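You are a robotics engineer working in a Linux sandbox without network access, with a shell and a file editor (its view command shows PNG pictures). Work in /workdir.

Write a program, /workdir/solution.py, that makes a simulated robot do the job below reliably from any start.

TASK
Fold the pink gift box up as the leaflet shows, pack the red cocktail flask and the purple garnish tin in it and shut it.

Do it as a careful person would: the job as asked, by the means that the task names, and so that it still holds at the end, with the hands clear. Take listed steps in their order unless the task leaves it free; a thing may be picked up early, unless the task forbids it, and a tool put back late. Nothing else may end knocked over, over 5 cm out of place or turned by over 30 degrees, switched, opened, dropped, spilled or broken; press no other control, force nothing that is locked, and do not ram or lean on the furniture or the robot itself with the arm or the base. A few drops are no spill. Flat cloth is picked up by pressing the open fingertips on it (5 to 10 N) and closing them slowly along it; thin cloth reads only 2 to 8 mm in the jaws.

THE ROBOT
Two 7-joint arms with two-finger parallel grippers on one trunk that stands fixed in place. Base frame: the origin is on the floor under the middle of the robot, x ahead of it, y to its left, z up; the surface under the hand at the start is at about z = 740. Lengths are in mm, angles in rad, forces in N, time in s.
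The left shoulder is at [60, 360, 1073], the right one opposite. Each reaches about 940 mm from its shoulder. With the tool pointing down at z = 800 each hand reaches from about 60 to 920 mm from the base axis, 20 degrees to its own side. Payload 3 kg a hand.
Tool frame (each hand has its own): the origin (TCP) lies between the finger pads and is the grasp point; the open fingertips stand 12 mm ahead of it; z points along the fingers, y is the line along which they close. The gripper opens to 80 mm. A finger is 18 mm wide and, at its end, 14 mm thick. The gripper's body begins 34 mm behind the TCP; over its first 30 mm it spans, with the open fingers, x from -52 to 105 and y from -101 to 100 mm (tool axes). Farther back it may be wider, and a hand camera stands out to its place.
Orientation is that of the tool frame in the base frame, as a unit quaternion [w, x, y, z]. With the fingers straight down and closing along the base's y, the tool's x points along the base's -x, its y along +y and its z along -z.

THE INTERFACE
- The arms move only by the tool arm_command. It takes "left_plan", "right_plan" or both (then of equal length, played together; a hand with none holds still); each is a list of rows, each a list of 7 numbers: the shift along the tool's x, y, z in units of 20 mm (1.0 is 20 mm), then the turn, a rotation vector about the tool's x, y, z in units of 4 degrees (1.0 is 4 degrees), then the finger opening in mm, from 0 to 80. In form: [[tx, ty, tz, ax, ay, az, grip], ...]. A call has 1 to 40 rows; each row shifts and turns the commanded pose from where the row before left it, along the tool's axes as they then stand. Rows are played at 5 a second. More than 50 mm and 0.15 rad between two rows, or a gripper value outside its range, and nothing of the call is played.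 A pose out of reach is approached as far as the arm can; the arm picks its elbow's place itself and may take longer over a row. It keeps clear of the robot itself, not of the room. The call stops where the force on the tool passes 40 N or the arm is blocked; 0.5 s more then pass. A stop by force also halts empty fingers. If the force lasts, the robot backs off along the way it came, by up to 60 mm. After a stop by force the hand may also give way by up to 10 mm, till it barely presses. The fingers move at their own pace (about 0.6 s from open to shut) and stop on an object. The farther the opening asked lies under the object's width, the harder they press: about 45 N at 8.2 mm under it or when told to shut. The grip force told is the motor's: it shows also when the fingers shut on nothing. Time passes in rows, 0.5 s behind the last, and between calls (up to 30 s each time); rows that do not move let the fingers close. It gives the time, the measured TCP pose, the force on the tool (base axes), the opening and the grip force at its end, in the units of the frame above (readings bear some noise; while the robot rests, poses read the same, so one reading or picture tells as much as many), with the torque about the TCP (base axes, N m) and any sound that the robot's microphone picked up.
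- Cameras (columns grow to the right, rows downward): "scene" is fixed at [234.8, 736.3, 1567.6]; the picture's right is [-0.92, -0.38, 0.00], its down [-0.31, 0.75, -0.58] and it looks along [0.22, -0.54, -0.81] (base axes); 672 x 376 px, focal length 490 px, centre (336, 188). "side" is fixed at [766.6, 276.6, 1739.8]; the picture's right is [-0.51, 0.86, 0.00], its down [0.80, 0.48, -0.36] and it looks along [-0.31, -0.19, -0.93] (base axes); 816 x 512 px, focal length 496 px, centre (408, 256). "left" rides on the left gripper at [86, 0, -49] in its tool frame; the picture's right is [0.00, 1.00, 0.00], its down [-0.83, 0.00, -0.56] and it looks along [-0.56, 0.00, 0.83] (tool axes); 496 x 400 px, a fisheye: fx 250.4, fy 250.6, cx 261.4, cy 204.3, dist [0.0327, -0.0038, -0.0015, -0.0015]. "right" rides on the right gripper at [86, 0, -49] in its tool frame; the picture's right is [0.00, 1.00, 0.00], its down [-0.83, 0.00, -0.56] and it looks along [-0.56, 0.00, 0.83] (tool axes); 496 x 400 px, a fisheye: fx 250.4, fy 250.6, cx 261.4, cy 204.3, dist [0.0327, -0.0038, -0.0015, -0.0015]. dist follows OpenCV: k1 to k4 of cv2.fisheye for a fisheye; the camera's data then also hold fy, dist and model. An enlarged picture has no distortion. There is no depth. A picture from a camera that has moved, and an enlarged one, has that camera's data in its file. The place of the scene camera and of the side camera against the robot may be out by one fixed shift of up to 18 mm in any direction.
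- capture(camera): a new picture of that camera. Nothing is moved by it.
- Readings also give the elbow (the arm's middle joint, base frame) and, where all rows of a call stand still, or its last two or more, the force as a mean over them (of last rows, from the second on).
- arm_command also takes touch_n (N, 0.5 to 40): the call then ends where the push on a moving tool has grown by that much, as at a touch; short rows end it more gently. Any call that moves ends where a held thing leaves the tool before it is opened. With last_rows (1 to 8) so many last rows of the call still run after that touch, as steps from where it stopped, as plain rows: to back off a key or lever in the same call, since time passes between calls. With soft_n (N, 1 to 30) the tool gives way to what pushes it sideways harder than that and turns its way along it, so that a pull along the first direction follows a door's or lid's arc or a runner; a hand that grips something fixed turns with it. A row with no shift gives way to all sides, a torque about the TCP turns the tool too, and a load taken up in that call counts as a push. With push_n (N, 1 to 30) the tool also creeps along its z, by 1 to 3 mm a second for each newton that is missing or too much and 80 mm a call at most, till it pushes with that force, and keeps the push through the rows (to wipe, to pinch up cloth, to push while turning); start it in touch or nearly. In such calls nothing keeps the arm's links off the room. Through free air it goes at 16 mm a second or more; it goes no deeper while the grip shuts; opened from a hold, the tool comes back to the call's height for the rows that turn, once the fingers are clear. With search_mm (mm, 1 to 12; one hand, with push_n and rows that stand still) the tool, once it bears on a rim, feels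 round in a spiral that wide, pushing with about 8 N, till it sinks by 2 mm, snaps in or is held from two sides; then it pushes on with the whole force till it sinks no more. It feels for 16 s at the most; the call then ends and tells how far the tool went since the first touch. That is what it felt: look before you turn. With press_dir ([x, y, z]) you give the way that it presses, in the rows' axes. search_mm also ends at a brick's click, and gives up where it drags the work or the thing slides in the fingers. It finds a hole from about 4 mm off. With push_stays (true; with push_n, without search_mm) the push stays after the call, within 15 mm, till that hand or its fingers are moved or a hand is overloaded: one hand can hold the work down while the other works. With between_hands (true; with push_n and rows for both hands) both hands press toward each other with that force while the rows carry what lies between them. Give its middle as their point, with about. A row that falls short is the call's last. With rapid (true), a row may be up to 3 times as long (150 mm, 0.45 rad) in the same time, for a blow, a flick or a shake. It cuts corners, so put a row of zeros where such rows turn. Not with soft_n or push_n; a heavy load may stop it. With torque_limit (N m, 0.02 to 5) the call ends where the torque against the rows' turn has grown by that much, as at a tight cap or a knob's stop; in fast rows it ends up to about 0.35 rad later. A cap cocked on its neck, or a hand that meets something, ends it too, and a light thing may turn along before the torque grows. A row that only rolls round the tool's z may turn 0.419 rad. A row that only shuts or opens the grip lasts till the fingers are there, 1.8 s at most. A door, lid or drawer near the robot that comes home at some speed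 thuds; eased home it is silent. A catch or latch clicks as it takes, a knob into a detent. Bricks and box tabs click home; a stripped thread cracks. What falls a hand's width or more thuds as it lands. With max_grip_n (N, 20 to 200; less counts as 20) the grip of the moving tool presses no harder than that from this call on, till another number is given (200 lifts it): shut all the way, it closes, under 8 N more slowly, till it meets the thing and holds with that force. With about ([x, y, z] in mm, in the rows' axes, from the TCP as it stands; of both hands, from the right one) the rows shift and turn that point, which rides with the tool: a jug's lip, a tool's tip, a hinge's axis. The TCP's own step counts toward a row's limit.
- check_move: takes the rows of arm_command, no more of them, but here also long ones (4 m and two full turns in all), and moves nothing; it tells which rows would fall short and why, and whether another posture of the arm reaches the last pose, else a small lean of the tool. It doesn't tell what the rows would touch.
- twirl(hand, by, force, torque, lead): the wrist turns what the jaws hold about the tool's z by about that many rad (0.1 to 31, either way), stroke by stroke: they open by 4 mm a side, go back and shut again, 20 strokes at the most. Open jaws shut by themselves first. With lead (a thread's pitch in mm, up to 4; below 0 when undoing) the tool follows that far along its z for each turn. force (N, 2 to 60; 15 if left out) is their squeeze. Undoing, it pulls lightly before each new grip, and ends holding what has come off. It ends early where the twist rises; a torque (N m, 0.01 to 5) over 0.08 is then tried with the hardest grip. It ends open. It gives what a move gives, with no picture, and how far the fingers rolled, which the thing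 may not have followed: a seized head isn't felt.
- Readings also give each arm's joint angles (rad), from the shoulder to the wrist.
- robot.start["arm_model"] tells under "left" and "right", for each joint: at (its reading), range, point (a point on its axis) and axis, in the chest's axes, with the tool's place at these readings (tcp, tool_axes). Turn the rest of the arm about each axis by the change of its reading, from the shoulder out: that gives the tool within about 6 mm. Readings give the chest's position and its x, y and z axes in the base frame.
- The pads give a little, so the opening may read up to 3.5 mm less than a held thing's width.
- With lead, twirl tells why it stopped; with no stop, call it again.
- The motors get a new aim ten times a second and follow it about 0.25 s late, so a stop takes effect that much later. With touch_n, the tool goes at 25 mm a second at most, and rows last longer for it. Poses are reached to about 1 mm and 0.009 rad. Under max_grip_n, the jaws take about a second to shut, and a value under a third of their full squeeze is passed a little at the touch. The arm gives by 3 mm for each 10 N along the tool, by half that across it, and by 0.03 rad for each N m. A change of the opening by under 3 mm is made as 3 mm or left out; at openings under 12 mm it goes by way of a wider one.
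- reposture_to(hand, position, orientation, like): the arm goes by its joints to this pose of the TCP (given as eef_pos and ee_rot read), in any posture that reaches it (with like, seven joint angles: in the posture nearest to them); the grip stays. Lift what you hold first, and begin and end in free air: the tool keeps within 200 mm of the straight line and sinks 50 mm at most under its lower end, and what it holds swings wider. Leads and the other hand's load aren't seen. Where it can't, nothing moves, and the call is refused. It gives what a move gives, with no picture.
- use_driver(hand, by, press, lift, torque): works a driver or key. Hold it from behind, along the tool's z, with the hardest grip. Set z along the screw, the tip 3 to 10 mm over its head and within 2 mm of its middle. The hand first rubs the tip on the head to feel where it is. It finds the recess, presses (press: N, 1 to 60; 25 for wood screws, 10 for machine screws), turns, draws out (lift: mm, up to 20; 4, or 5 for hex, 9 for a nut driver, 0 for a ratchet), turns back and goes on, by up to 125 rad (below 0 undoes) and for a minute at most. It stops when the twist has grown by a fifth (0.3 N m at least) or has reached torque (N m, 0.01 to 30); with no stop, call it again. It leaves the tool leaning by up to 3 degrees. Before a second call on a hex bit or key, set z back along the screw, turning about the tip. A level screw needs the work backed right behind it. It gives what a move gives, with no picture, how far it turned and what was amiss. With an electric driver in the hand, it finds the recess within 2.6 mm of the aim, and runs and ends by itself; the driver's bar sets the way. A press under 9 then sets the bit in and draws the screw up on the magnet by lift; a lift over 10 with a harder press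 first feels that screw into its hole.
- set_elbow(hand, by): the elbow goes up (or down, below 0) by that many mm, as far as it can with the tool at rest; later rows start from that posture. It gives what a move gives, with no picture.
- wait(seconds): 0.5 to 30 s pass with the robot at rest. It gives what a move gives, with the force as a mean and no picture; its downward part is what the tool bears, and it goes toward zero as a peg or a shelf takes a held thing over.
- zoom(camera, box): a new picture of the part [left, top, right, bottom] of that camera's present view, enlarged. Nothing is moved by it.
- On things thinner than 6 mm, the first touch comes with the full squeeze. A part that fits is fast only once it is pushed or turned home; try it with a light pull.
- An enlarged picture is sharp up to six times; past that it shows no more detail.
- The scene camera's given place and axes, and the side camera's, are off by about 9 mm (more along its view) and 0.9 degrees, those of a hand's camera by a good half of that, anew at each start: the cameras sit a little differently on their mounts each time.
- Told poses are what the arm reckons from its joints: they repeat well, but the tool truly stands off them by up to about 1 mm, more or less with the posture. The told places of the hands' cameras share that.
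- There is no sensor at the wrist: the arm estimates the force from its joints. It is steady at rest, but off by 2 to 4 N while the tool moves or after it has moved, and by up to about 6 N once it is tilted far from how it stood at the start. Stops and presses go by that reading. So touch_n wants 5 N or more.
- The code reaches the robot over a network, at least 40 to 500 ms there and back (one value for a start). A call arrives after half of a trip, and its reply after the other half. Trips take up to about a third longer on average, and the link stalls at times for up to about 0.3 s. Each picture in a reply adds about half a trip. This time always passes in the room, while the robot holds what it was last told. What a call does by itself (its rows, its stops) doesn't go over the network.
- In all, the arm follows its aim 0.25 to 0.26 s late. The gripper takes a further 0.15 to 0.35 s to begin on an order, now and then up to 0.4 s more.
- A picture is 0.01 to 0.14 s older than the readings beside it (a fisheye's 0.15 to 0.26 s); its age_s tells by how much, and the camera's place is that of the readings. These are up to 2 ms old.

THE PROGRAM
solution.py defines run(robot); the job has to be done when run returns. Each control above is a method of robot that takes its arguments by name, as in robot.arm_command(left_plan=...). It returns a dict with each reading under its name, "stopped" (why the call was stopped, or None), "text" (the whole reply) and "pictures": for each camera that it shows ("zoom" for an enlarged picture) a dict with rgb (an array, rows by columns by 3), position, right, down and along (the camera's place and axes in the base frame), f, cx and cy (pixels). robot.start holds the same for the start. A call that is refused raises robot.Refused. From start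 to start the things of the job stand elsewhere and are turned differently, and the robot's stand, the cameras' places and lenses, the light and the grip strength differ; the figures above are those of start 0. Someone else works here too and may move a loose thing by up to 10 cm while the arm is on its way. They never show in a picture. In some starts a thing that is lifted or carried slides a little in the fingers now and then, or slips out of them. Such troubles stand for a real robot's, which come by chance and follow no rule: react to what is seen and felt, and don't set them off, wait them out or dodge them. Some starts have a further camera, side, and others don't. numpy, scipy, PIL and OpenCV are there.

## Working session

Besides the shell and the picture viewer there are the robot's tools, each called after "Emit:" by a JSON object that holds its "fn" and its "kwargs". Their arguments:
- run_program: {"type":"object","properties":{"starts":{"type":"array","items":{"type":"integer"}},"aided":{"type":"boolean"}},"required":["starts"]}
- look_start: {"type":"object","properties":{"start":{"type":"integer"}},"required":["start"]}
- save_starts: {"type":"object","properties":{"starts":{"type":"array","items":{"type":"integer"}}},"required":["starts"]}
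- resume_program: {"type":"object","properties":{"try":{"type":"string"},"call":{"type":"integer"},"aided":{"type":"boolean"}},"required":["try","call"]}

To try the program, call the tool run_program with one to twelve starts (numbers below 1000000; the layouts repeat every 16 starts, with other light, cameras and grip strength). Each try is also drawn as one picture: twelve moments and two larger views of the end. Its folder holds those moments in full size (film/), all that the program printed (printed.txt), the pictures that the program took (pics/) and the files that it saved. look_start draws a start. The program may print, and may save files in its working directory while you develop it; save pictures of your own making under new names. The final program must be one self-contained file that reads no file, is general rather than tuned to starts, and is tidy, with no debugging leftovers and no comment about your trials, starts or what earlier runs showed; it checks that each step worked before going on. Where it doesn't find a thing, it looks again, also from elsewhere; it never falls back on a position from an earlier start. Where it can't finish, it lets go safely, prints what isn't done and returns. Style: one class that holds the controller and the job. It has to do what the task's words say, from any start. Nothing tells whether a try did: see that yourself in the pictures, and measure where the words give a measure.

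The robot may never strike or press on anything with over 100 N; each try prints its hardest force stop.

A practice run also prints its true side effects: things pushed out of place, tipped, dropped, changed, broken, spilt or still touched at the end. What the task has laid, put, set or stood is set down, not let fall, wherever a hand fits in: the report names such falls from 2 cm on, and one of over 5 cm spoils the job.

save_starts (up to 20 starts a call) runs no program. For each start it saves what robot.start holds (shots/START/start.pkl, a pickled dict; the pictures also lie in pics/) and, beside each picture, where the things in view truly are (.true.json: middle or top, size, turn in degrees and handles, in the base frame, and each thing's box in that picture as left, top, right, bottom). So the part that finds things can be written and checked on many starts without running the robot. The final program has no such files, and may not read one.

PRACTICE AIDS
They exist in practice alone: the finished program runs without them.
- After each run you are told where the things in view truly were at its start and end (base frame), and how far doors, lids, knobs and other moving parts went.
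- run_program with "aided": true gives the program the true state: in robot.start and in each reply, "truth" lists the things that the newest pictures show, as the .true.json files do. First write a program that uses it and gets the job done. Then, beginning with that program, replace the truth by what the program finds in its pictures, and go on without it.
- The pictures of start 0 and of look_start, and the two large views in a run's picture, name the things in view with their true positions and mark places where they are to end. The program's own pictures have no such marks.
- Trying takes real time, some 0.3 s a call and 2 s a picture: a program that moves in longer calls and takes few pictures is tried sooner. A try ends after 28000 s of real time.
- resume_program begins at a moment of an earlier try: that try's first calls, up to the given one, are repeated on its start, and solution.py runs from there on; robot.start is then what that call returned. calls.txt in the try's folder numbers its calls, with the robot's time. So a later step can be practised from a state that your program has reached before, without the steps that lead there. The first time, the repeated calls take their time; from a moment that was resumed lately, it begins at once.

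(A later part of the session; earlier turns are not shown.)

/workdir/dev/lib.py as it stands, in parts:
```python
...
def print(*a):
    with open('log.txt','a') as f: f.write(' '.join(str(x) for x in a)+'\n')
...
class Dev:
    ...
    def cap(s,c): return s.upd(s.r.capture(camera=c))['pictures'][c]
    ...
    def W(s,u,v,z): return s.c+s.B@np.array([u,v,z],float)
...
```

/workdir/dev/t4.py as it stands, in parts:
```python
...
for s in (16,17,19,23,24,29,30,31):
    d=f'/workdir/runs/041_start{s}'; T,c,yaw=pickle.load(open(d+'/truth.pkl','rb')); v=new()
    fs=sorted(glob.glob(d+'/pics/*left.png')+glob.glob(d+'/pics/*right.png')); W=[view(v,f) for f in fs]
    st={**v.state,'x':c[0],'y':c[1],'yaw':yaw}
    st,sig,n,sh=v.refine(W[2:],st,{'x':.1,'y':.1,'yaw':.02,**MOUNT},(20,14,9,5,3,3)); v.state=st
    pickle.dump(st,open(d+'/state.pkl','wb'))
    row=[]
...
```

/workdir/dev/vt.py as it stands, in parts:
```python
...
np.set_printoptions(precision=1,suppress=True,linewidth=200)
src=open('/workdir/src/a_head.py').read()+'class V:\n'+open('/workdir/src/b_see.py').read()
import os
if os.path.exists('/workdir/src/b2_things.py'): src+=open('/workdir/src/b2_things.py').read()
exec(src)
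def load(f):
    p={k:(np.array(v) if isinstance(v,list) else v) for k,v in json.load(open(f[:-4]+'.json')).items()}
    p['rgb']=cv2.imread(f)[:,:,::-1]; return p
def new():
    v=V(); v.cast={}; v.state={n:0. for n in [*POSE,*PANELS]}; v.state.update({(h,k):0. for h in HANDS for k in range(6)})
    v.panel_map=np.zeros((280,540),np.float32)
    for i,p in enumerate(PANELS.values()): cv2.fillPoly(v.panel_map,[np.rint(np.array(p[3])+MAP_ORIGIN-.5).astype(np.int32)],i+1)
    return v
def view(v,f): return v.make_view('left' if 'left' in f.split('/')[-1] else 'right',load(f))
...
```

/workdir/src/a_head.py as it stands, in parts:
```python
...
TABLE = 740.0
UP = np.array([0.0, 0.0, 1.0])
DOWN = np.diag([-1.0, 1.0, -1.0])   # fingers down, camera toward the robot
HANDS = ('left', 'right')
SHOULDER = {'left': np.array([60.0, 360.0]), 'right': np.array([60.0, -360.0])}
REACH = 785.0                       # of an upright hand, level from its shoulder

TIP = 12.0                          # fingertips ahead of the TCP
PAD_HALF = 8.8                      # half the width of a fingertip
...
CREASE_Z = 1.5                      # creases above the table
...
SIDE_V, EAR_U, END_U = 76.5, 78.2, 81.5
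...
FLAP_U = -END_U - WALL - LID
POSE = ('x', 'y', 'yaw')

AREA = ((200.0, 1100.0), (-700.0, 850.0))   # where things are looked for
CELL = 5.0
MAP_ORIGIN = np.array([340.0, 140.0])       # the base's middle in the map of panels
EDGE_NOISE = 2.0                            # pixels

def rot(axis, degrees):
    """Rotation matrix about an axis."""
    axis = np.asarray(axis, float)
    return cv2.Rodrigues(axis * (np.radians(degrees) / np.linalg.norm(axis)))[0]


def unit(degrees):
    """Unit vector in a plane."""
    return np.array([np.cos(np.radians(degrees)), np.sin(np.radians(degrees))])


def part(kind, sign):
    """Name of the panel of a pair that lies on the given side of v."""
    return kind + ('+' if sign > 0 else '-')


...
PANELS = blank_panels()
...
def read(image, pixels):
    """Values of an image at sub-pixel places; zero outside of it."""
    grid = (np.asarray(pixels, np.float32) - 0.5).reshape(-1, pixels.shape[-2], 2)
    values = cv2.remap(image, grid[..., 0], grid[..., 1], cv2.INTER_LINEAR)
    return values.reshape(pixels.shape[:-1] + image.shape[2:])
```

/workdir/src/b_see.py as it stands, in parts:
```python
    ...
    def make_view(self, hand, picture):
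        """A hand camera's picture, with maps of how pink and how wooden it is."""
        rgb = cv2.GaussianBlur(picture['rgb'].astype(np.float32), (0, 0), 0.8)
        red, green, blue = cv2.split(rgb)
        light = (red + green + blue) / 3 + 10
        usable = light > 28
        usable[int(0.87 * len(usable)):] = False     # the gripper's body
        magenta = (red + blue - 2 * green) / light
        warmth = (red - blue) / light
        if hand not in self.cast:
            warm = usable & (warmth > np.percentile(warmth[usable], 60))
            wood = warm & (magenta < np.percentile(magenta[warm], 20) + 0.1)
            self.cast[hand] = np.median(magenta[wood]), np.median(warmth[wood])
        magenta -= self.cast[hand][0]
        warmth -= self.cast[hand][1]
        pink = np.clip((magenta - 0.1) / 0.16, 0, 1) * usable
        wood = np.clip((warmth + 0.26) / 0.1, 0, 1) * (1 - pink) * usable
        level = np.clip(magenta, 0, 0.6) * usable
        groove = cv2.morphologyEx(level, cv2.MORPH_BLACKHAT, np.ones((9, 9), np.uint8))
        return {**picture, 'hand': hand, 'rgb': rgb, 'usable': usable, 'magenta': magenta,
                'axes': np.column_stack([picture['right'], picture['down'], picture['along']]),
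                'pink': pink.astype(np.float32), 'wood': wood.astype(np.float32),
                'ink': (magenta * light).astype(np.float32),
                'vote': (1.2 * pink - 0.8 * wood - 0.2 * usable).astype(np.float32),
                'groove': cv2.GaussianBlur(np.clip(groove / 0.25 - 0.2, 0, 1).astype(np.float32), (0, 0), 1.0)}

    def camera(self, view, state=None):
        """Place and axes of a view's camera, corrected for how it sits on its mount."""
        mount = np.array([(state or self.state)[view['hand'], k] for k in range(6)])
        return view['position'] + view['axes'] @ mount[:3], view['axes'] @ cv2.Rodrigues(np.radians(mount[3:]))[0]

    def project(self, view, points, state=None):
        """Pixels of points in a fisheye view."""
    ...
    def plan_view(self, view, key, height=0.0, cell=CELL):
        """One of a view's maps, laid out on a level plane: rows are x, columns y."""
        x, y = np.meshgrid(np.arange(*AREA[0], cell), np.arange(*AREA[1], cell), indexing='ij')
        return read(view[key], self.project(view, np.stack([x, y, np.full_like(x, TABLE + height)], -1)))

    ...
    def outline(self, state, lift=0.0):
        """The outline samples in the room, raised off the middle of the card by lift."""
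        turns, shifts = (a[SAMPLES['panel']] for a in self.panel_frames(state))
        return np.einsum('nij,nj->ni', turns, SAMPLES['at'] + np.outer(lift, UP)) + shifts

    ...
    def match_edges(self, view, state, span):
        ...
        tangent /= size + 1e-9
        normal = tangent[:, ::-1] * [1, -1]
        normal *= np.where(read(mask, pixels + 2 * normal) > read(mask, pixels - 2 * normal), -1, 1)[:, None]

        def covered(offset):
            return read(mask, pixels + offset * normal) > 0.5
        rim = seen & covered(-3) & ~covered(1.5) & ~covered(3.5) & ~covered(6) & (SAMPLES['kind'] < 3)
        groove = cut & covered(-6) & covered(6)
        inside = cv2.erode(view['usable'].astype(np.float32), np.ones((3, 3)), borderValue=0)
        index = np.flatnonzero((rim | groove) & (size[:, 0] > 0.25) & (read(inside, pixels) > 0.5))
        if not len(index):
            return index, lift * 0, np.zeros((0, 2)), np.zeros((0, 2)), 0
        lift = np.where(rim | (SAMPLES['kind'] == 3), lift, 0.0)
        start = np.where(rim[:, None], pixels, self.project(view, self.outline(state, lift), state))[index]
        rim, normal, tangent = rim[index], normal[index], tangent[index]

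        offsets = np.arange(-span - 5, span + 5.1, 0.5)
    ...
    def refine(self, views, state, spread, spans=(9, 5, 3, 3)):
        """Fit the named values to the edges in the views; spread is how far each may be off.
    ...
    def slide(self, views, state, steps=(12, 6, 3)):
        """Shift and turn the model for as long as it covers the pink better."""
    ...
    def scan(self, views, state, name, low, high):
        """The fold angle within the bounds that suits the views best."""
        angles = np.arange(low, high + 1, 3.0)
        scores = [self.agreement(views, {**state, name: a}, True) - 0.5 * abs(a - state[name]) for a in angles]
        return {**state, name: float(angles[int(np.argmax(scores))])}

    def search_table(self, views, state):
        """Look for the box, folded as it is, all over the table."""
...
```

View /workdir/dev/a.png

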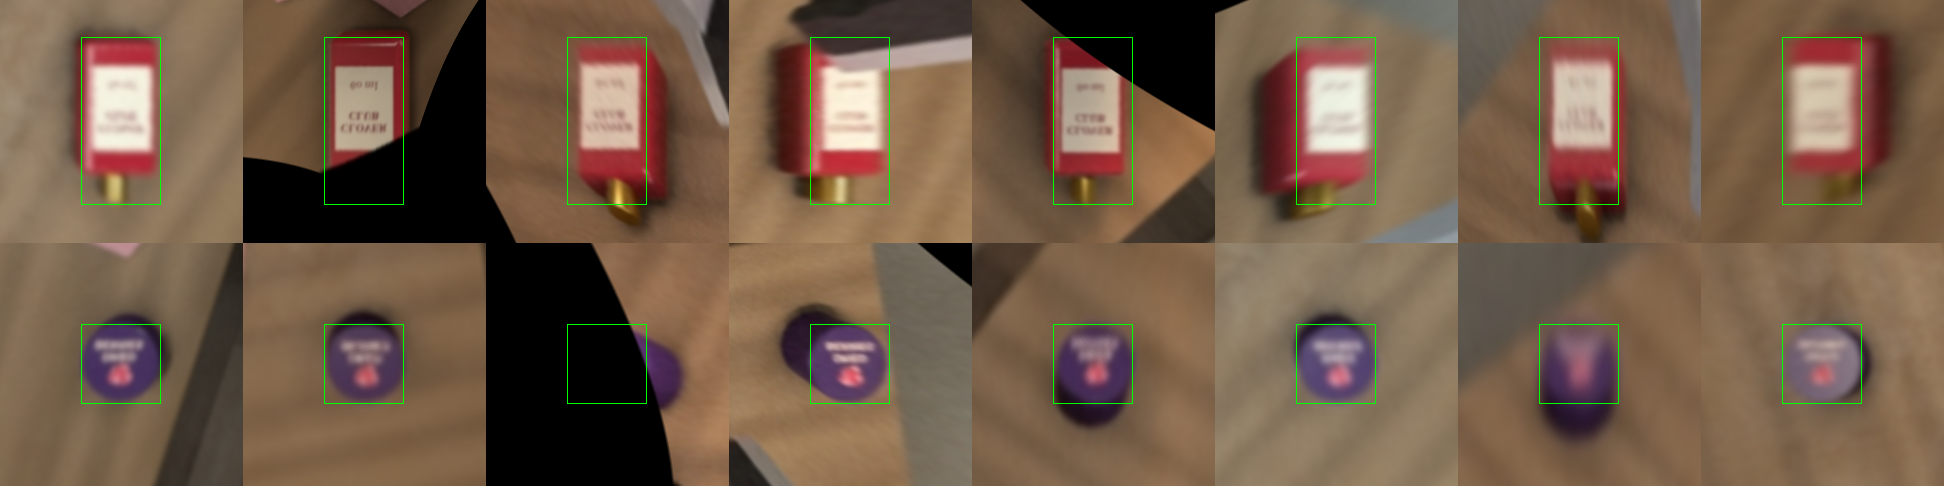

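```bash
cd /workdir; cat > dev/t5.py <<'EOF'
exec(open('/workdir/dev/vt.py').read())
np.set_printoptions(precision=2)
def chroma(c): return np.stack([np.log((c[...,0]+4)/(c[...,1]+4)),np.log((c[...,2]+4)/(c[...,1]+4))],-1)
for s in range(16):
    v=new(); W=[view(v,f'/workdir/shots/{s}/pics/000_{h}.png') for h in HANDS]; o=f'{s:2d}'
    w=W[1]; T={t['name']:t for t in json.load(open(f'/workdir/shots/{s}/pics/000_right.true.json'))['things']}
    if s==3: continue
    ch=chroma(w['rgb']); wood=np.median(ch[(w['wood']>.9)&(w['rgb'][...,0]>np.percentile(w['rgb'][...,0][w['wood']>.9],50))],0); ch-=wood
    o+=f' wood{wood} pink{np.median(ch[w["pink"]>.9],0)}'
    for n in ('red cocktail flask','purple garnish tin'):
        if n not in T: continue
        l,t,r,b=[int(x) for x in T[n]['box']] if 'box' in T[n] else [0]*4
        c=ch[max(0,t-8):b+8,max(0,l-8):r+8].reshape(-1,2); k=c[:,0] if 'red' in n else c[:,1]
        o+=f' {n[:3]} {np.median(c[k>np.percentile(k,88)],0)}'
    print(o)
print(T['purple garnish tin'])
EOF
python3 dev/t5.py
```

```text
 0 wood[ 0.31 -0.35] pink[0.09 0.31] red [0.91 0.42] pur [0.22 0.97]
 1 wood[ 0.21 -0.28] pink[0.1  0.28] red [0.77 0.35] pur [0.08 0.7 ]
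 2 wood[ 0.23 -0.26] pink[0.12 0.29] red [0.82 0.36] pur [0.06 0.69]
 4 wood[ 0.2  -0.24] pink[0.09 0.26] red [0.45 0.23] pur [0.16 0.73]
 5 wood[ 0.15 -0.26] pink[0.09 0.27] red [0.87 0.37] pur [0.01 0.54]
 6 wood[ 0.24 -0.26] pink[0.13 0.29] red [0.84 0.38] pur [0.18 0.94]
 7 wood[ 0.28 -0.27] pink[0.12 0.25] red [0.79 0.28] pur [-0.06  0.43]
 8 wood[ 0.21 -0.19] pink[0.11 0.27] red [0.96 0.42] pur [0.17 0.83]
 9 wood[ 0.25 -0.23] pink[0.11 0.26] red [0.9  0.34] pur [0.07 0.66]
10 wood[ 0.33 -0.35] pink[0.1  0.27] red [0.57 0.26] pur [0.17 0.8 ]
11 wood[ 0.2  -0.27] pink[0.12 0.26] red [0.82 0.33] pur [0.2  0.78]
12 wood[ 0.2  -0.23] pink[0.11 0.27] red [0.76 0.32] pur [0.  0.6]
13 wood[ 0.27 -0.32] pink[0.1  0.31] red [0.92 0.41] pur [0.14 0.87]
14 wood[ 0.26 -0.3 ] pink[0.11 0.27] red [0.48 0.22] pur [0.23 0.78]
15 wood[ 0.21 -0.26] pink[0.11 0.27] red [0.64 0.29] pur [-0.11  0.36]
{'name': 'purple garnish tin', 'centre': [604.0, -243.0, 748.0], 'size': [52.0, 52.0, 17.0], 'yaw': -164.0, 'tilt': 0, 'foot_top_z': [740.0, 757.0], 'box': [291, 118, 329, 156]}
```

```bash
cd /workdir; python3 - <<'EOF'
import re
a=open('src/a_head.py').read()
a=a.replace("""POSE = ('x', 'y', 'yaw')
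""","""POSE = ('x', 'y', 'yaw')

THINGS = {'flask': (52.0, 90.0), 'tin': (52.0, 52.0)}   # width and length of the body
THING_HEIGHT = 18.0
CAP = 19.0                          # of the flask, beyond its body
""").replace("""CELL = 5.0
""","""CELL, FINE_CELL = 5.0, 2.0
""").replace('''def part(kind, sign):''','''def ramp(value, low, high):
    """0 at low, 1 at high and level beyond them."""
    return np.clip((value - low) / (high - low), 0, 1)


def part(kind, sign):''')
open('src/a_head.py','w').write(a)
b=open('src/b_see.py').read()
old=b[b.index("        pink = np.clip((magenta - 0.1)"):b.index("    def camera(self")]
new='''        pink = ramp(magenta, 0.1, 0.26)
        level = np.clip(magenta, 0, 0.6) * usable
        groove = ramp(cv2.morphologyEx(level, cv2.MORPH_BLACKHAT, np.ones((9, 9), np.uint8)), 0.05, 0.3)
        wood = ramp(warmth, -0.26, -0.16) * (1 - pink)
        maps = {'usable': 1, 'pink': pink, 'wood': wood, 'ink': magenta * light,
                'vote': 1.2 * pink - 0.8 * wood - 0.2,
                'groove': cv2.GaussianBlur(groove, (0, 0), 1.0),
                'orange': red - blue, 'yellow': (green - blue) / light,
                'flask': ramp(warmth, 0.0, 0.12) * ramp(magenta, 0.4, 0.6),
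                'tin': ramp(warmth, -0.28, -0.38) * ramp(magenta, 0.08, 0.18) * (warmth > -1)}
        return {**picture, 'hand': hand,
                'axes': np.column_stack([picture['right'], picture['down'], picture['along']]),
                **{key: (value * usable).astype(np.float32) for key, value in maps.items()}}

'''
b=b.replace(old,new).replace("with maps of how pink and how wooden it is","with maps of the colours that matter")
b=b.replace("cv2.erode(view['usable'].astype(np.float32),","cv2.erode(view['usable'],")
open('src/b_see.py','w').write(b)
EOF
cat > src/b2_things.py <<'EOF'
    # ------------------------------------------------------------ table, flask and tin

    def find_table(self, views):
        """The table's near edge (x) and right end (y), and a plan of its bare top."""
        rise_x = rise_y = bare = 0
        for view in views:
            orange = self.plan_view(view, 'orange')
            known = (self.plan_view(view, 'usable') > 0.99) & (self.plan_view(view, 'pink') < 0.1)
            rise_x = rise_x + (orange[2:] - orange[:-2]) * (known[2:] & known[:-2])
            rise_y = rise_y + (orange[:, 2:] - orange[:, :-2]) * (known[:, 2:] & known[:, :-2])
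            bare = np.maximum(bare, self.plan_view(view, 'wood'))
        x, y = (np.arange(*span, CELL) for span in AREA)
        row = 1 + np.argmax(rise_x.sum(1) * (x[1:-1] < self.state['x']))
        column = 1 + np.argmax(rise_y[row:row + 80].sum(0) * (y[1:-1] < self.state['y'] - 150))
        bare[:row], bare[:, :column] = 0, 0
        return x[row], y[column], (bare > 0.5).astype(np.uint8)

    def find_thing(self, views, name):
        """Middle and heading of the flask's or the tin's body, or None if no view shows it.

        The flask heads toward its cap.
        """
        width, length = THINGS[name]
        best, found = 30.0, None
        for view in views:
            patch = (self.plan_view(view, name, THING_HEIGHT / 2, FINE_CELL) > 0.5).astype(np.uint8)
            patch = cv2.morphologyEx(patch, cv2.MORPH_CLOSE, np.ones((7, 7), np.uint8))
            eye = self.camera(view)[0]
            for contour in cv2.findContours(patch, cv2.RETR_EXTERNAL, cv2.CHAIN_APPROX_SIMPLE)[0]:
                corners = contour[:, 0, ::-1] * FINE_CELL + [AREA[0][0], AREA[1][0]]
                middle, size, heading = cv2.minAreaRect(corners.astype(np.float32))
                heading += 90 * (size[1] > size[0])
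                middle = np.array(middle, float)
                smear = np.linalg.norm(middle - eye[:2]) * THING_HEIGHT / (eye[2] - TABLE)
                excess = np.sort(size) + FINE_CELL - [width, length]
                doubt = np.abs(excess - np.clip(excess, 0, smear)).sum() * 1.5 + smear / 2
                if doubt < best and np.linalg.norm(middle - SHOULDER['right']) < REACH + 170:
                    sites = [[*(middle + sign * (length / 2 + k) * unit(heading)), TABLE + THING_HEIGHT / 2]
                             for sign in (1, -1) for k in (7, 11, 15)]
                    gold = read(view['yellow'], self.project(view, np.array(sites)))
                    best, found = doubt, (middle, heading + 180 * (gold[3:].sum() > gold[:3].sum()))
        return found

EOF
sed -i "s/def view(v,f): return .*/def view(v,f):\n    p=load(f); w=v.make_view('left' if 'left' in f.split('\/')[-1] else 'right',p); return w/" dev/vt.py
cat > dev/t6.py <<'EOF'
exec(open('/workdir/dev/vt.py').read())
def rep(v,W,T):
    o=''
    for n,full in (('flask','red cocktail flask'),('tin','purple garnish tin')):
        f=v.find_thing(W,n)
        if full not in T: o+=f' {n} ?{f}'; continue
        t=T[full]
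        if f is None: o+=f' {n} NONE'; continue
        c=f[0]+(9.5*unit(f[1]) if n=='flask' else 0)
        o+=f" {n} {c-t['centre'][:2]}"+(f" {(f[1]-t['yaw']-90+180)%360-180:.0f}" if n=='flask' else '')
    return o
ims=[]
for s in (16,17,19,23,24,29,30,31):
    d=f'/workdir/runs/041_start{s}'; T,c,yaw=pickle.load(open(d+'/truth.pkl','rb')); v=new()
    fs=sorted(glob.glob(d+'/pics/*left.png')+glob.glob(d+'/pics/*right.png')); W=[view(v,f) for f in fs]
    v.state=pickle.load(open(d+'/state.pkl','rb')); t0=time.time()
    e,r,bare=v.find_table(W[:4]); print(s,e,r,rep(v,W[:4],T),f'{time.time()-t0:.1f}'); ims.append(bare*255)
for s in range(16):
    v=new(); W=[view(v,f'/workdir/shots/{s}/pics/000_{h}.png') for h in HANDS]; T={}
    for c in ('left','right','scene','side'):
        f=f'/workdir/shots/{s}/pics/000_{c}.true.json'
        if os.path.exists(f): T.update({t['name']:t for t in json.load(open(f))['things']})
    v.state=v.search_table(W,v.state); e,r,bare=v.find_table(W); print(s,e,r,rep(v,W,T)); ims.append(bare*255)
cv2.imwrite('/workdir/dev/a.png',np.vstack([np.hstack(ims[i:i+4]) for i in range(0,24,4)]))
EOF
python3 dev/t6.py
```

```text
16 360.0 -280.0  flask [2.  1.6] 0 tin [ 1.5 -1.5] 0.2
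17 410.0 -280.0  flask [-0.5 -1.7] 0 tin [ 1. -1.] 0.1
19 460.0 -225.0  flask [0.8 1.3] 0 tin [-1.6  0.8] 0.1
23 510.0 -230.0  flask [2.7 1.7] 0 tin [ 1. -0.] 0.1
24 410.0 -280.0  flask [ 2.2 -1.2] 3 tin [ 3.4 -1.4] 0.1
29 360.0 -330.0  flask [1.1 0.4] -1 tin [2. 0.] 0.1
30 460.0 -425.0  flask [ 2.6 -0. ] 1 tin [-0.3  0.6] 0.1
31 510.0 -430.0  flask [1.1 2.5] 2 tin [1.5 1.5] 0.1
0 360.0 -275.0  flask [2.3 8.8] 1 tin [0. 9.]
1 410.0 -285.0  flask [ 1.8 -4.4] 1 tin [ 7. -1.]
2 415.0 -325.0  flask [3.5 1.4] -0 tin [4. 1.]
3 455.0 -250.0  flask [-1.  -0.7] 0 tin NONE
4 510.0 -420.0  flask [-6.   8.5] 5 tin [-2.2  8.4]
5 465.0 -435.0  flask [10.7 -3.1] -0 tin [ 8. -4.]
6 410.0 -280.0  flask [ 2.1 -2.1] -0 tin [-1.9 10.7]
7 505.0 -230.0  flask [-2.2  1.1] 0 tin [-4. -2.]
8 420.0 -275.0  flask [ 7.6 -1.7] 1 tin [-3. -2.]
9 465.0 -365.0  flask [ 0.8 10.9] 1 tin [ 0. 10.]
10 470.0 -325.0  flask [8.2 3.1] 0 tin [8. 2.]
11 410.0 -425.0  flask [-0.   3.1] 0 tin [2.6 6.8]
12 355.0 -425.0  flask [-2.   6.9] -1 tin [-5.  7.]
13 360.0 -325.0  flask [-3.4  3.4] -0 tin [2. 3.]
14 470.0 -415.0  flask [-2.4  9.6] 2 tin [-5.1 11.4]
15 515.0 -420.0  flask [-9.1  7.4] 1 tin [-8.5  5.5]
```

View /workdir/dev/a.png

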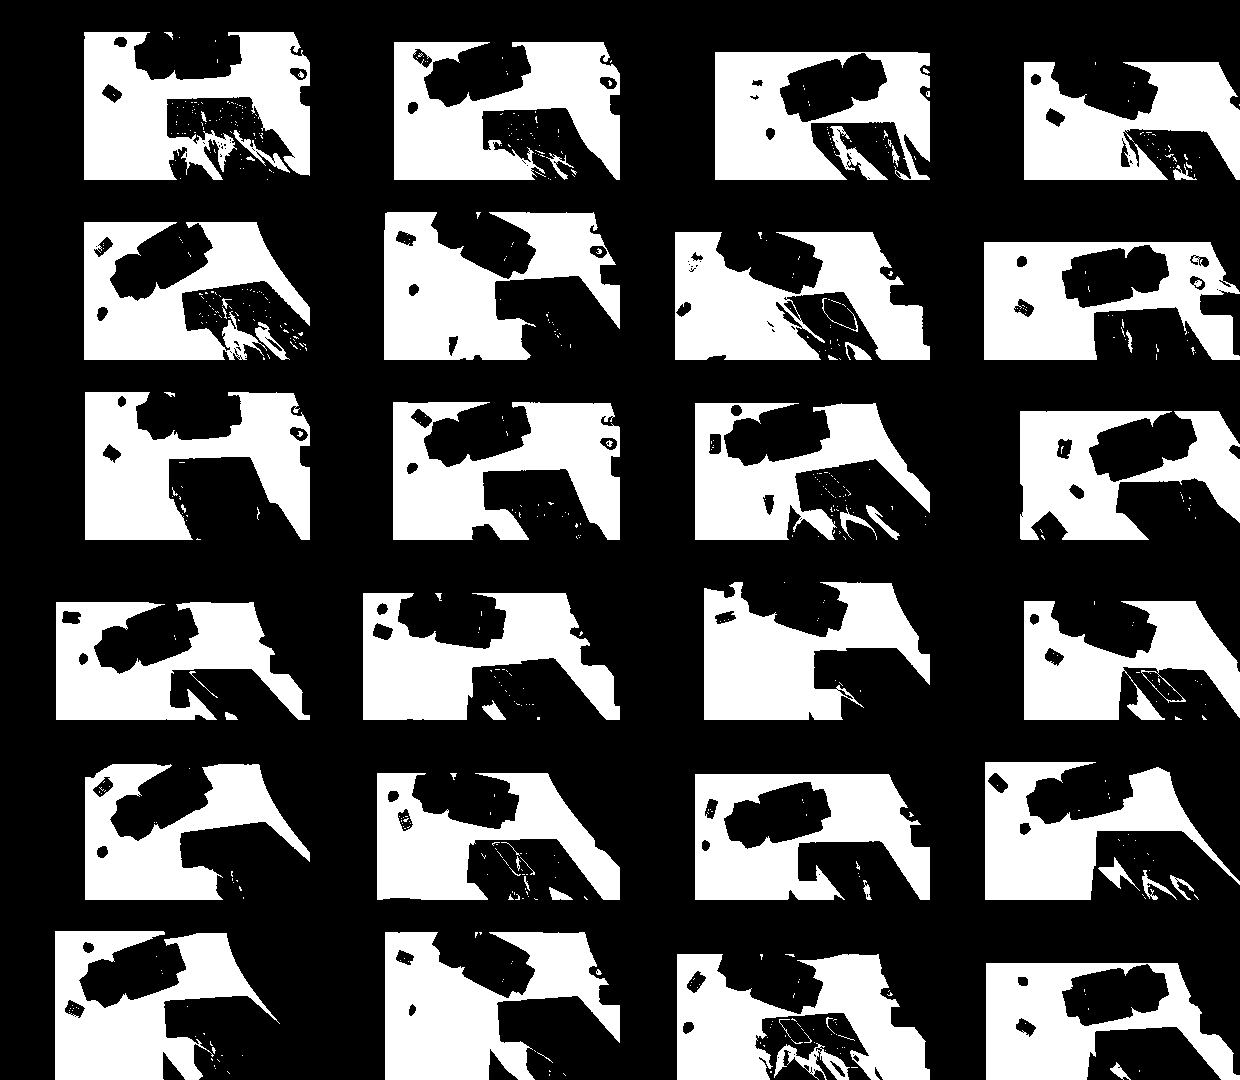

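```bash
cd /workdir
python3 - <<'EOF'
b=open('/workdir/src/b2_things.py').read()
old=b[b.index("    def find_table"):b.index("    def find_thing")]
new='''    def find_table(self, views):
        """Where the table's near edge (x) and its right end (y) are."""
        rise_x = rise_y = 0
        for view in views:
            orange = self.plan_view(view, 'orange')
            known = (self.plan_view(view, 'usable') > 0.99) & (self.plan_view(view, 'pink') < 0.1)
            rise_x = rise_x + (orange[2:] - orange[:-2]) * (known[2:] & known[:-2])
            rise_y = rise_y + (orange[:, 2:] - orange[:, :-2]) * (known[:, 2:] & known[:, :-2])
        x, y = (np.arange(*span, CELL)[1:-1] for span in AREA)
        row = np.argmax(rise_x.sum(1) * (x < self.state['x']))
        column = np.argmax(rise_y[row:row + 80].sum(0) * (y < self.state['y'] - 150))
        return x[row], y[column]

'''
open('/workdir/src/b2_things.py','w').write(b.replace(old,new))
EOF
cat > src/a2_init.py <<'EOF'
class GiftBoxJob:
    """Sees with the two hand cameras, moves both arms and does the job step by step.

    One hand holds the card while the other folds a panel. Card springs back, so
    panels are bent past their place and held there for a while.
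    """

    def __init__(self, robot):
        self.robot = robot
        self.reading = robot.start
        self.aim = {hand: self.pose(hand) for hand in HANDS}
        self.opening = {hand: float(np.clip(self.reading[hand + '_gripper_width'], 0, 80)) for hand in HANDS}
        self.holder = None          # the hand that holds the card
        self.clicks = 0
        self.cast = {}              # the table's colour in each camera
        self.state = dict.fromkeys([*POSE, *PANELS, *MOUNT], 0.0)
        self.edge = self.table_end = self.station = None
        self.things = {}
        self.panel_map = np.zeros((280, 540), np.float32)
        for index, panel in enumerate(PANELS.values()):
            cv2.fillPoly(self.panel_map, [np.rint(panel[3] + MAP_ORIGIN - 0.5).astype(np.int32)], index + 1)

EOF
cat > src/c_move.py <<'EOF'
    # ------------------------------------------------------------ arms

    def call(self, control, **arguments):
        """Use one of the robot's controls and keep its readings."""
        try:
            reply = getattr(self.robot, control)(**arguments)
        except self.robot.Refused as refusal:
            raise RuntimeError(f'the robot refused: {refusal}') from refusal
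        if 'left_eef_pos' in reply:
            self.reading = reply
            self.clicks += sum(line.count('click') for line in reply['text'].splitlines() if line.startswith('heard'))
        return reply

    def pose(self, hand):
        """Measured place and turn of a tool."""
        w, x, y, z = self.reading[hand + '_ee_rot']
        return np.array(self.reading[hand + '_eef_pos'], float), Rotation.from_quat([x, y, z, w]).as_matrix()

    def force(self, hand):
        return np.array(self.reading.get(hand + '_mean force', self.reading[hand + '_ft_force']))

    def rows(self, hand, way, step, turn):
        """Rows that take a hand along a way of (place, turn) or (place, turn, opening)."""
        (place, axes), opening, rows = self.aim[hand], self.opening[hand], []
        for goal, goal_axes, *change in way:
            opening = change[0] if change else opening
            spin = Rotation.from_matrix(axes.T @ goal_axes).as_rotvec()
            count = max(1, int(np.ceil(max(np.linalg.norm(goal - place) / step, np.linalg.norm(spin) / turn))))
            for _ in range(count):
                rows.append([*(axes.T @ (goal - place) / count / 20), *(np.degrees(spin) / count / 4), opening])
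                axes = axes @ Rotation.from_rotvec(spin / count).as_matrix()
            place, axes = goal, goal_axes
        return [[float(value) for value in row] for row in rows], opening

    def play(self, ways, step=40.0, turn=0.14, rest=0, **options):
        """Move hands along their ways together, then rest for some rows; raises if they are stopped."""
        plans = {}
        for hand, way in ways.items():
            plans[hand], self.opening[hand] = self.rows(hand, way, step, turn)
            self.aim[hand] = way[-1][:2] if way else self.aim[hand]
        length = max(map(len, plans.values())) + rest
        for hand, plan in plans.items():
            plan += [[0.0] * 6 + [float(self.opening[hand])]] * (length - len(plan))
        for first in range(0, length, 40):
            try:
                reply = self.call('arm_command', **options,
                                  **{hand + '_plan': plan[first:first + 40] for hand, plan in plans.items()})
                if reply['stopped'] or 'out of reach' in reply['text']:
                    raise RuntimeError(reply['stopped'] or 'a pose is out of reach')
            except RuntimeError:
                self.aim.update({hand: self.pose(hand) for hand in ways})
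                raise

    def move(self, hand, way, **options):
        self.play({hand: way}, **options)

    def grip(self, hand, opening):
        """Open or shut the fingers; gives how far apart they end."""
        self.opening[hand] = opening
        self.move(hand, [], rest=2)
        return self.reading[hand + '_gripper_width']

    def dwell(self, seconds):
        self.call('wait', seconds=seconds)

    def feasible(self, *legs):
        """Whether the arms can follow these (hand, way) legs, one hand after the other."""
        for step, turn in ((50, 0.15), (100, 0.3), (250, 0.7), (1000, 1.5)):
            parts = [self.rows(hand, way, step, turn)[0] for hand, way in legs]
            if sum(map(len, parts)) <= 40:
                break
        plans = {hand + '_plan': [row if other == hand else [0.0] * 6 + [float(self.opening[hand])]
                                  for (other, _), rows in zip(legs, parts) for row in rows]
                 for hand, _ in legs}
        return not any('short' in key for key in self.call('check_move', **plans))

    @staticmethod
    def heading(hand, axes):
        """Where a hand's camera points round the vertical, counted within the range of its wrist."""
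        low = -55 if hand == 'left' else 55
        return (np.degrees(np.arctan2(axes[1, 0] + axes[0, 1], axes[0, 0] - axes[1, 1])) - low) % 360 + low

    def routes(self, hand, goal, opening, margin=60.0):
        """Ways to a pose over the top of the box: straight, then by the hand's own side."""
        top = max(TABLE + 130, self.outline(self.state)[:, 2].max() + margin)
        own = self.axes[:, 0] * (1 if hand == 'left' else -1)

        def raised(pose, extra=0.0):
            return np.array([*pose[0][:2], max(pose[0][2], top + extra)]), pose[1]

        def aside(pose):
            return pose[0] + own * max(0, 200 - own @ (pose[0] - self.at(0, 0, 0))), pose[1]

        def across(start, end):
            first, last = self.heading(hand, start[1]), self.heading(hand, end[1])
            halfway = [((start[0] + end[0]) / 2, upright((first + last) / 2))] if abs(first - last) > 100 else []
            return [(*pose, opening) for pose in halfway + [end]]
        for extra in (0, 80):
            start, end = raised(self.aim[hand], extra), raised(goal, extra)
            yield [start, *across(start, end), goal]
            yield [start, aside(start), *across(aside(start), aside(end)), end, goal]

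    def travel(self, hand, goal, opening=80.0, **options):
        """Go to a pose in free air by the first route that is open."""
        for way in self.routes(hand, goal, opening, **options):
            if self.feasible((hand, way)):
                self.move(hand, way, rest=2)
                self.aim[hand] = self.pose(hand)
                return
        raise RuntimeError(f'the {hand} hand finds no way')

    def rise(self, hand, height):
        """Take the load off a hand and lift it straight up."""
        place, axes = self.pose(hand)[0], self.aim[hand][1]
        self.move(hand, [(place, axes), (place + UP * height, axes)])

    def let_go(self, hand, opening=36.0, back=35.0, up=60.0):
        """Open the fingers, draw them back along themselves and lift the hand."""
        self.move(hand, [(self.pose(hand)[0], self.aim[hand][1])])
        self.grip(hand, max(opening, self.opening[hand]))
        place, axes = self.aim[hand]
        place = place - axes[:, 2] * back
        self.move(hand, [(place, axes), (place + UP * up, axes)])

    def release(self):
        """The holding hand lets the card go and makes way for the other."""
        hand, self.holder = self.holder, None
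        if hand:
            if self.opening[hand] > 0:
                self.rise(hand, 90)
            else:
                self.let_go(hand)

    def park(self, *hands):
        """Take hands up to their places of rest, from where they see the table."""
        for hand in hands or sorted(HANDS, key=lambda name: -self.aim[name][0][2]):
            if np.linalg.norm(self.aim[hand][0] - PARK[hand]) > 20:
                self.travel(hand, (PARK[hand], DOWN))

    # ------------------------------------------------------------ poses at the box

    @property
    def facing(self):
        """1 while the front of the box points to the robot's left, else -1."""
        return 1 if unit(self.state['yaw'])[1] >= 0 else -1

    @property
    def axes(self):
        """The box's axes, turned so that u points to the robot's left and v toward it."""
        return rot(UP, self.state['yaw'] + 90 * (1 - self.facing))

    def at(self, u, v, z):
        return np.array([self.state['x'], self.state['y'], TABLE]) + self.axes @ np.array([u, v, z], float)

    def side(self, sv):
        """Name of the near (1) or the far (-1) side wall."""
        return part('side', sv * self.facing)

    def tool(self, point, azimuth, lean_u=0.0, lean_v=0.0, spot=(0, 0, TIP)):
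        """The pose that puts a spot of the tool on a point of the box.

        The camera points along the azimuth (0 is +u); the wrist leans toward +u and +v.
        """
        axes = self.axes @ rot((1, 0, 0), -lean_v) @ rot((0, 1, 0), lean_u) @ upright(azimuth)
        return self.at(*point) - axes @ np.array(spot, float), axes

    def on_tips(self, point, azimuth, lean):
        """The pose whose lowest edge of the fingertips is at a point."""
        slope = self.tool(point, azimuth, lean)[1][2, 0]
        return self.tool(point, azimuth, lean, spot=(-PAD_HALF * np.sign(slope), 0, TIP))

    def along_u(self, u, z, lean, offset):
        """The pose with the fingers closing along u and this offset from between their tips at (u, z)."""
        sign = np.sign(self.tool((0, 0, 0), 90, lean)[1][:, 1] @ self.axes[:, 0])
        return self.tool((u, 0, z), 90, lean, spot=(0, sign * offset, TIP))

    def astride(self, u, azimuth, angle, radius, lean=0.0):
        """The pose astride the near side wall when that stands at an angle."""
        v, z = np.array([SIDE_V, CREASE_Z]) + radius * unit(angle)
        return self.tool((u, v, z), azimuth, lean, 90 - angle, (0, 0, 0))

    @staticmethod
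    def swung(pose, centre, axis, degrees):
        """A pose turned about an axis through a centre."""
        turn = rot(axis, degrees)
        return centre + turn @ (pose[0] - centre), turn @ pose[1]

    # ------------------------------------------------------------ looking

    def capture(self, hand):
        return self.make_view(hand, self.call('capture', camera=hand)['pictures'][hand])

    def fit(self, views, state, panels=()):
        """Fit the box's pose and folds to views; gives the state, or None if they do not bear it out."""
        spread = {'x': 8.0, 'y': 8.0, 'yaw': 3.0}
        spread.update({name: 2.0 for name in PANELS if state[name] > 10})
        for last in (False, True):
            fitted = self.refine(views, state, spread, (14, 9, 5))[0]
            for name in panels:
                fitted = self.scan(views, fitted, name, 0, 111)
            fitted, _, count, share = self.refine(views, fitted, {**spread, **dict.fromkeys(panels, 5.0)}, (5, 3, 3))
            if count >= 40 and share >= 0.7:
                return fitted
            if not last:
                state = self.slide(views, state)
        return None

    def observe(self, hand, *panels):
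        """Measure the box, above all these panels, from where a hand is; gives how far it had moved."""
        state = self.fit([self.capture(hand)], self.state, panels)
        if state is None:
            raise RuntimeError('the box does not look as it should')
        moved = np.hypot(state['x'] - self.state['x'], state['y'] - self.state['y'])
        moved += 2 * abs(state['yaw'] - self.state['yaw'])
        self.state = state
        return moved

    def look(self, hand, point, azimuth, *panels):
        """Measure the box from a viewpoint."""
        self.travel(hand, self.tool(point, azimuth))
        self.observe(hand, *panels)

    def approach(self, hand, goal, opening):
        """Travel to the pose that goal() gives and make sure that the box is still there."""
        self.travel(hand, goal(), opening)
        if self.observe(hand) > 25:
            raise RuntimeError('the box has been moved')

    def overviews(self):
        """Pairs of pictures of the table, from the places of rest and then from elsewhere."""
        self.park()
        for shift in ((0, 0, 0), (120, -120, 40), (60, 120, 40), (-70, 0, 80)):
            if any(shift):
                self.play({hand: [(PARK[hand] + shift, DOWN)] for hand in HANDS}, rest=2)
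            yield [self.capture(hand) for hand in HANDS]

    def find_box(self, *panels):
        """Find the box again from above, wherever it is."""
        for views in self.overviews():
            state = self.fit(views, self.state, panels) or self.fit(views, self.search_table(views, self.state), panels)
            if state:
                self.state = state
                return
        raise RuntimeError('the box is not to be seen')

    def find(self, name):
        """Find the flask or the tin, first from where the right hand is."""
        found = self.find_thing([self.capture('right')], name)
        if not found:
            found = next(filter(None, (self.find_thing(views, name) for views in self.overviews())), None)
        if not found:
            raise RuntimeError(f'the {name} is not to be seen')
        moved = np.linalg.norm(found[0] - self.things[name][0]) if name in self.things else np.inf
        self.things[name] = found
        return moved

EOF
python3 - <<'EOF'
a=open('/workdir/src/a_head.py').read()
a=a.replace("""REACH = 785.0 ""","""PARK = {'left': np.array([440.0, 400.0, 1040.0]), 'right': np.array([440.0, -170.0, 1040.0])}
REACH = 785.0 """).replace("""POSE = ('x', 'y', 'yaw')
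""","""POSE = ('x', 'y', 'yaw')
MOUNT = {(hand, k): 6.0 if k < 3 else 0.6 for hand in HANDS for k in range(6)}   # how far a camera may be out
""").replace('''def ramp(''','''def upright(heading):
    """Turn of a tool that points down with its camera toward a heading."""
    return rot(UP, heading + 180) @ DOWN


def ramp(''')
open('/workdir/src/a_head.py','w').write(a)
EOF
```

```text
(no output)
```

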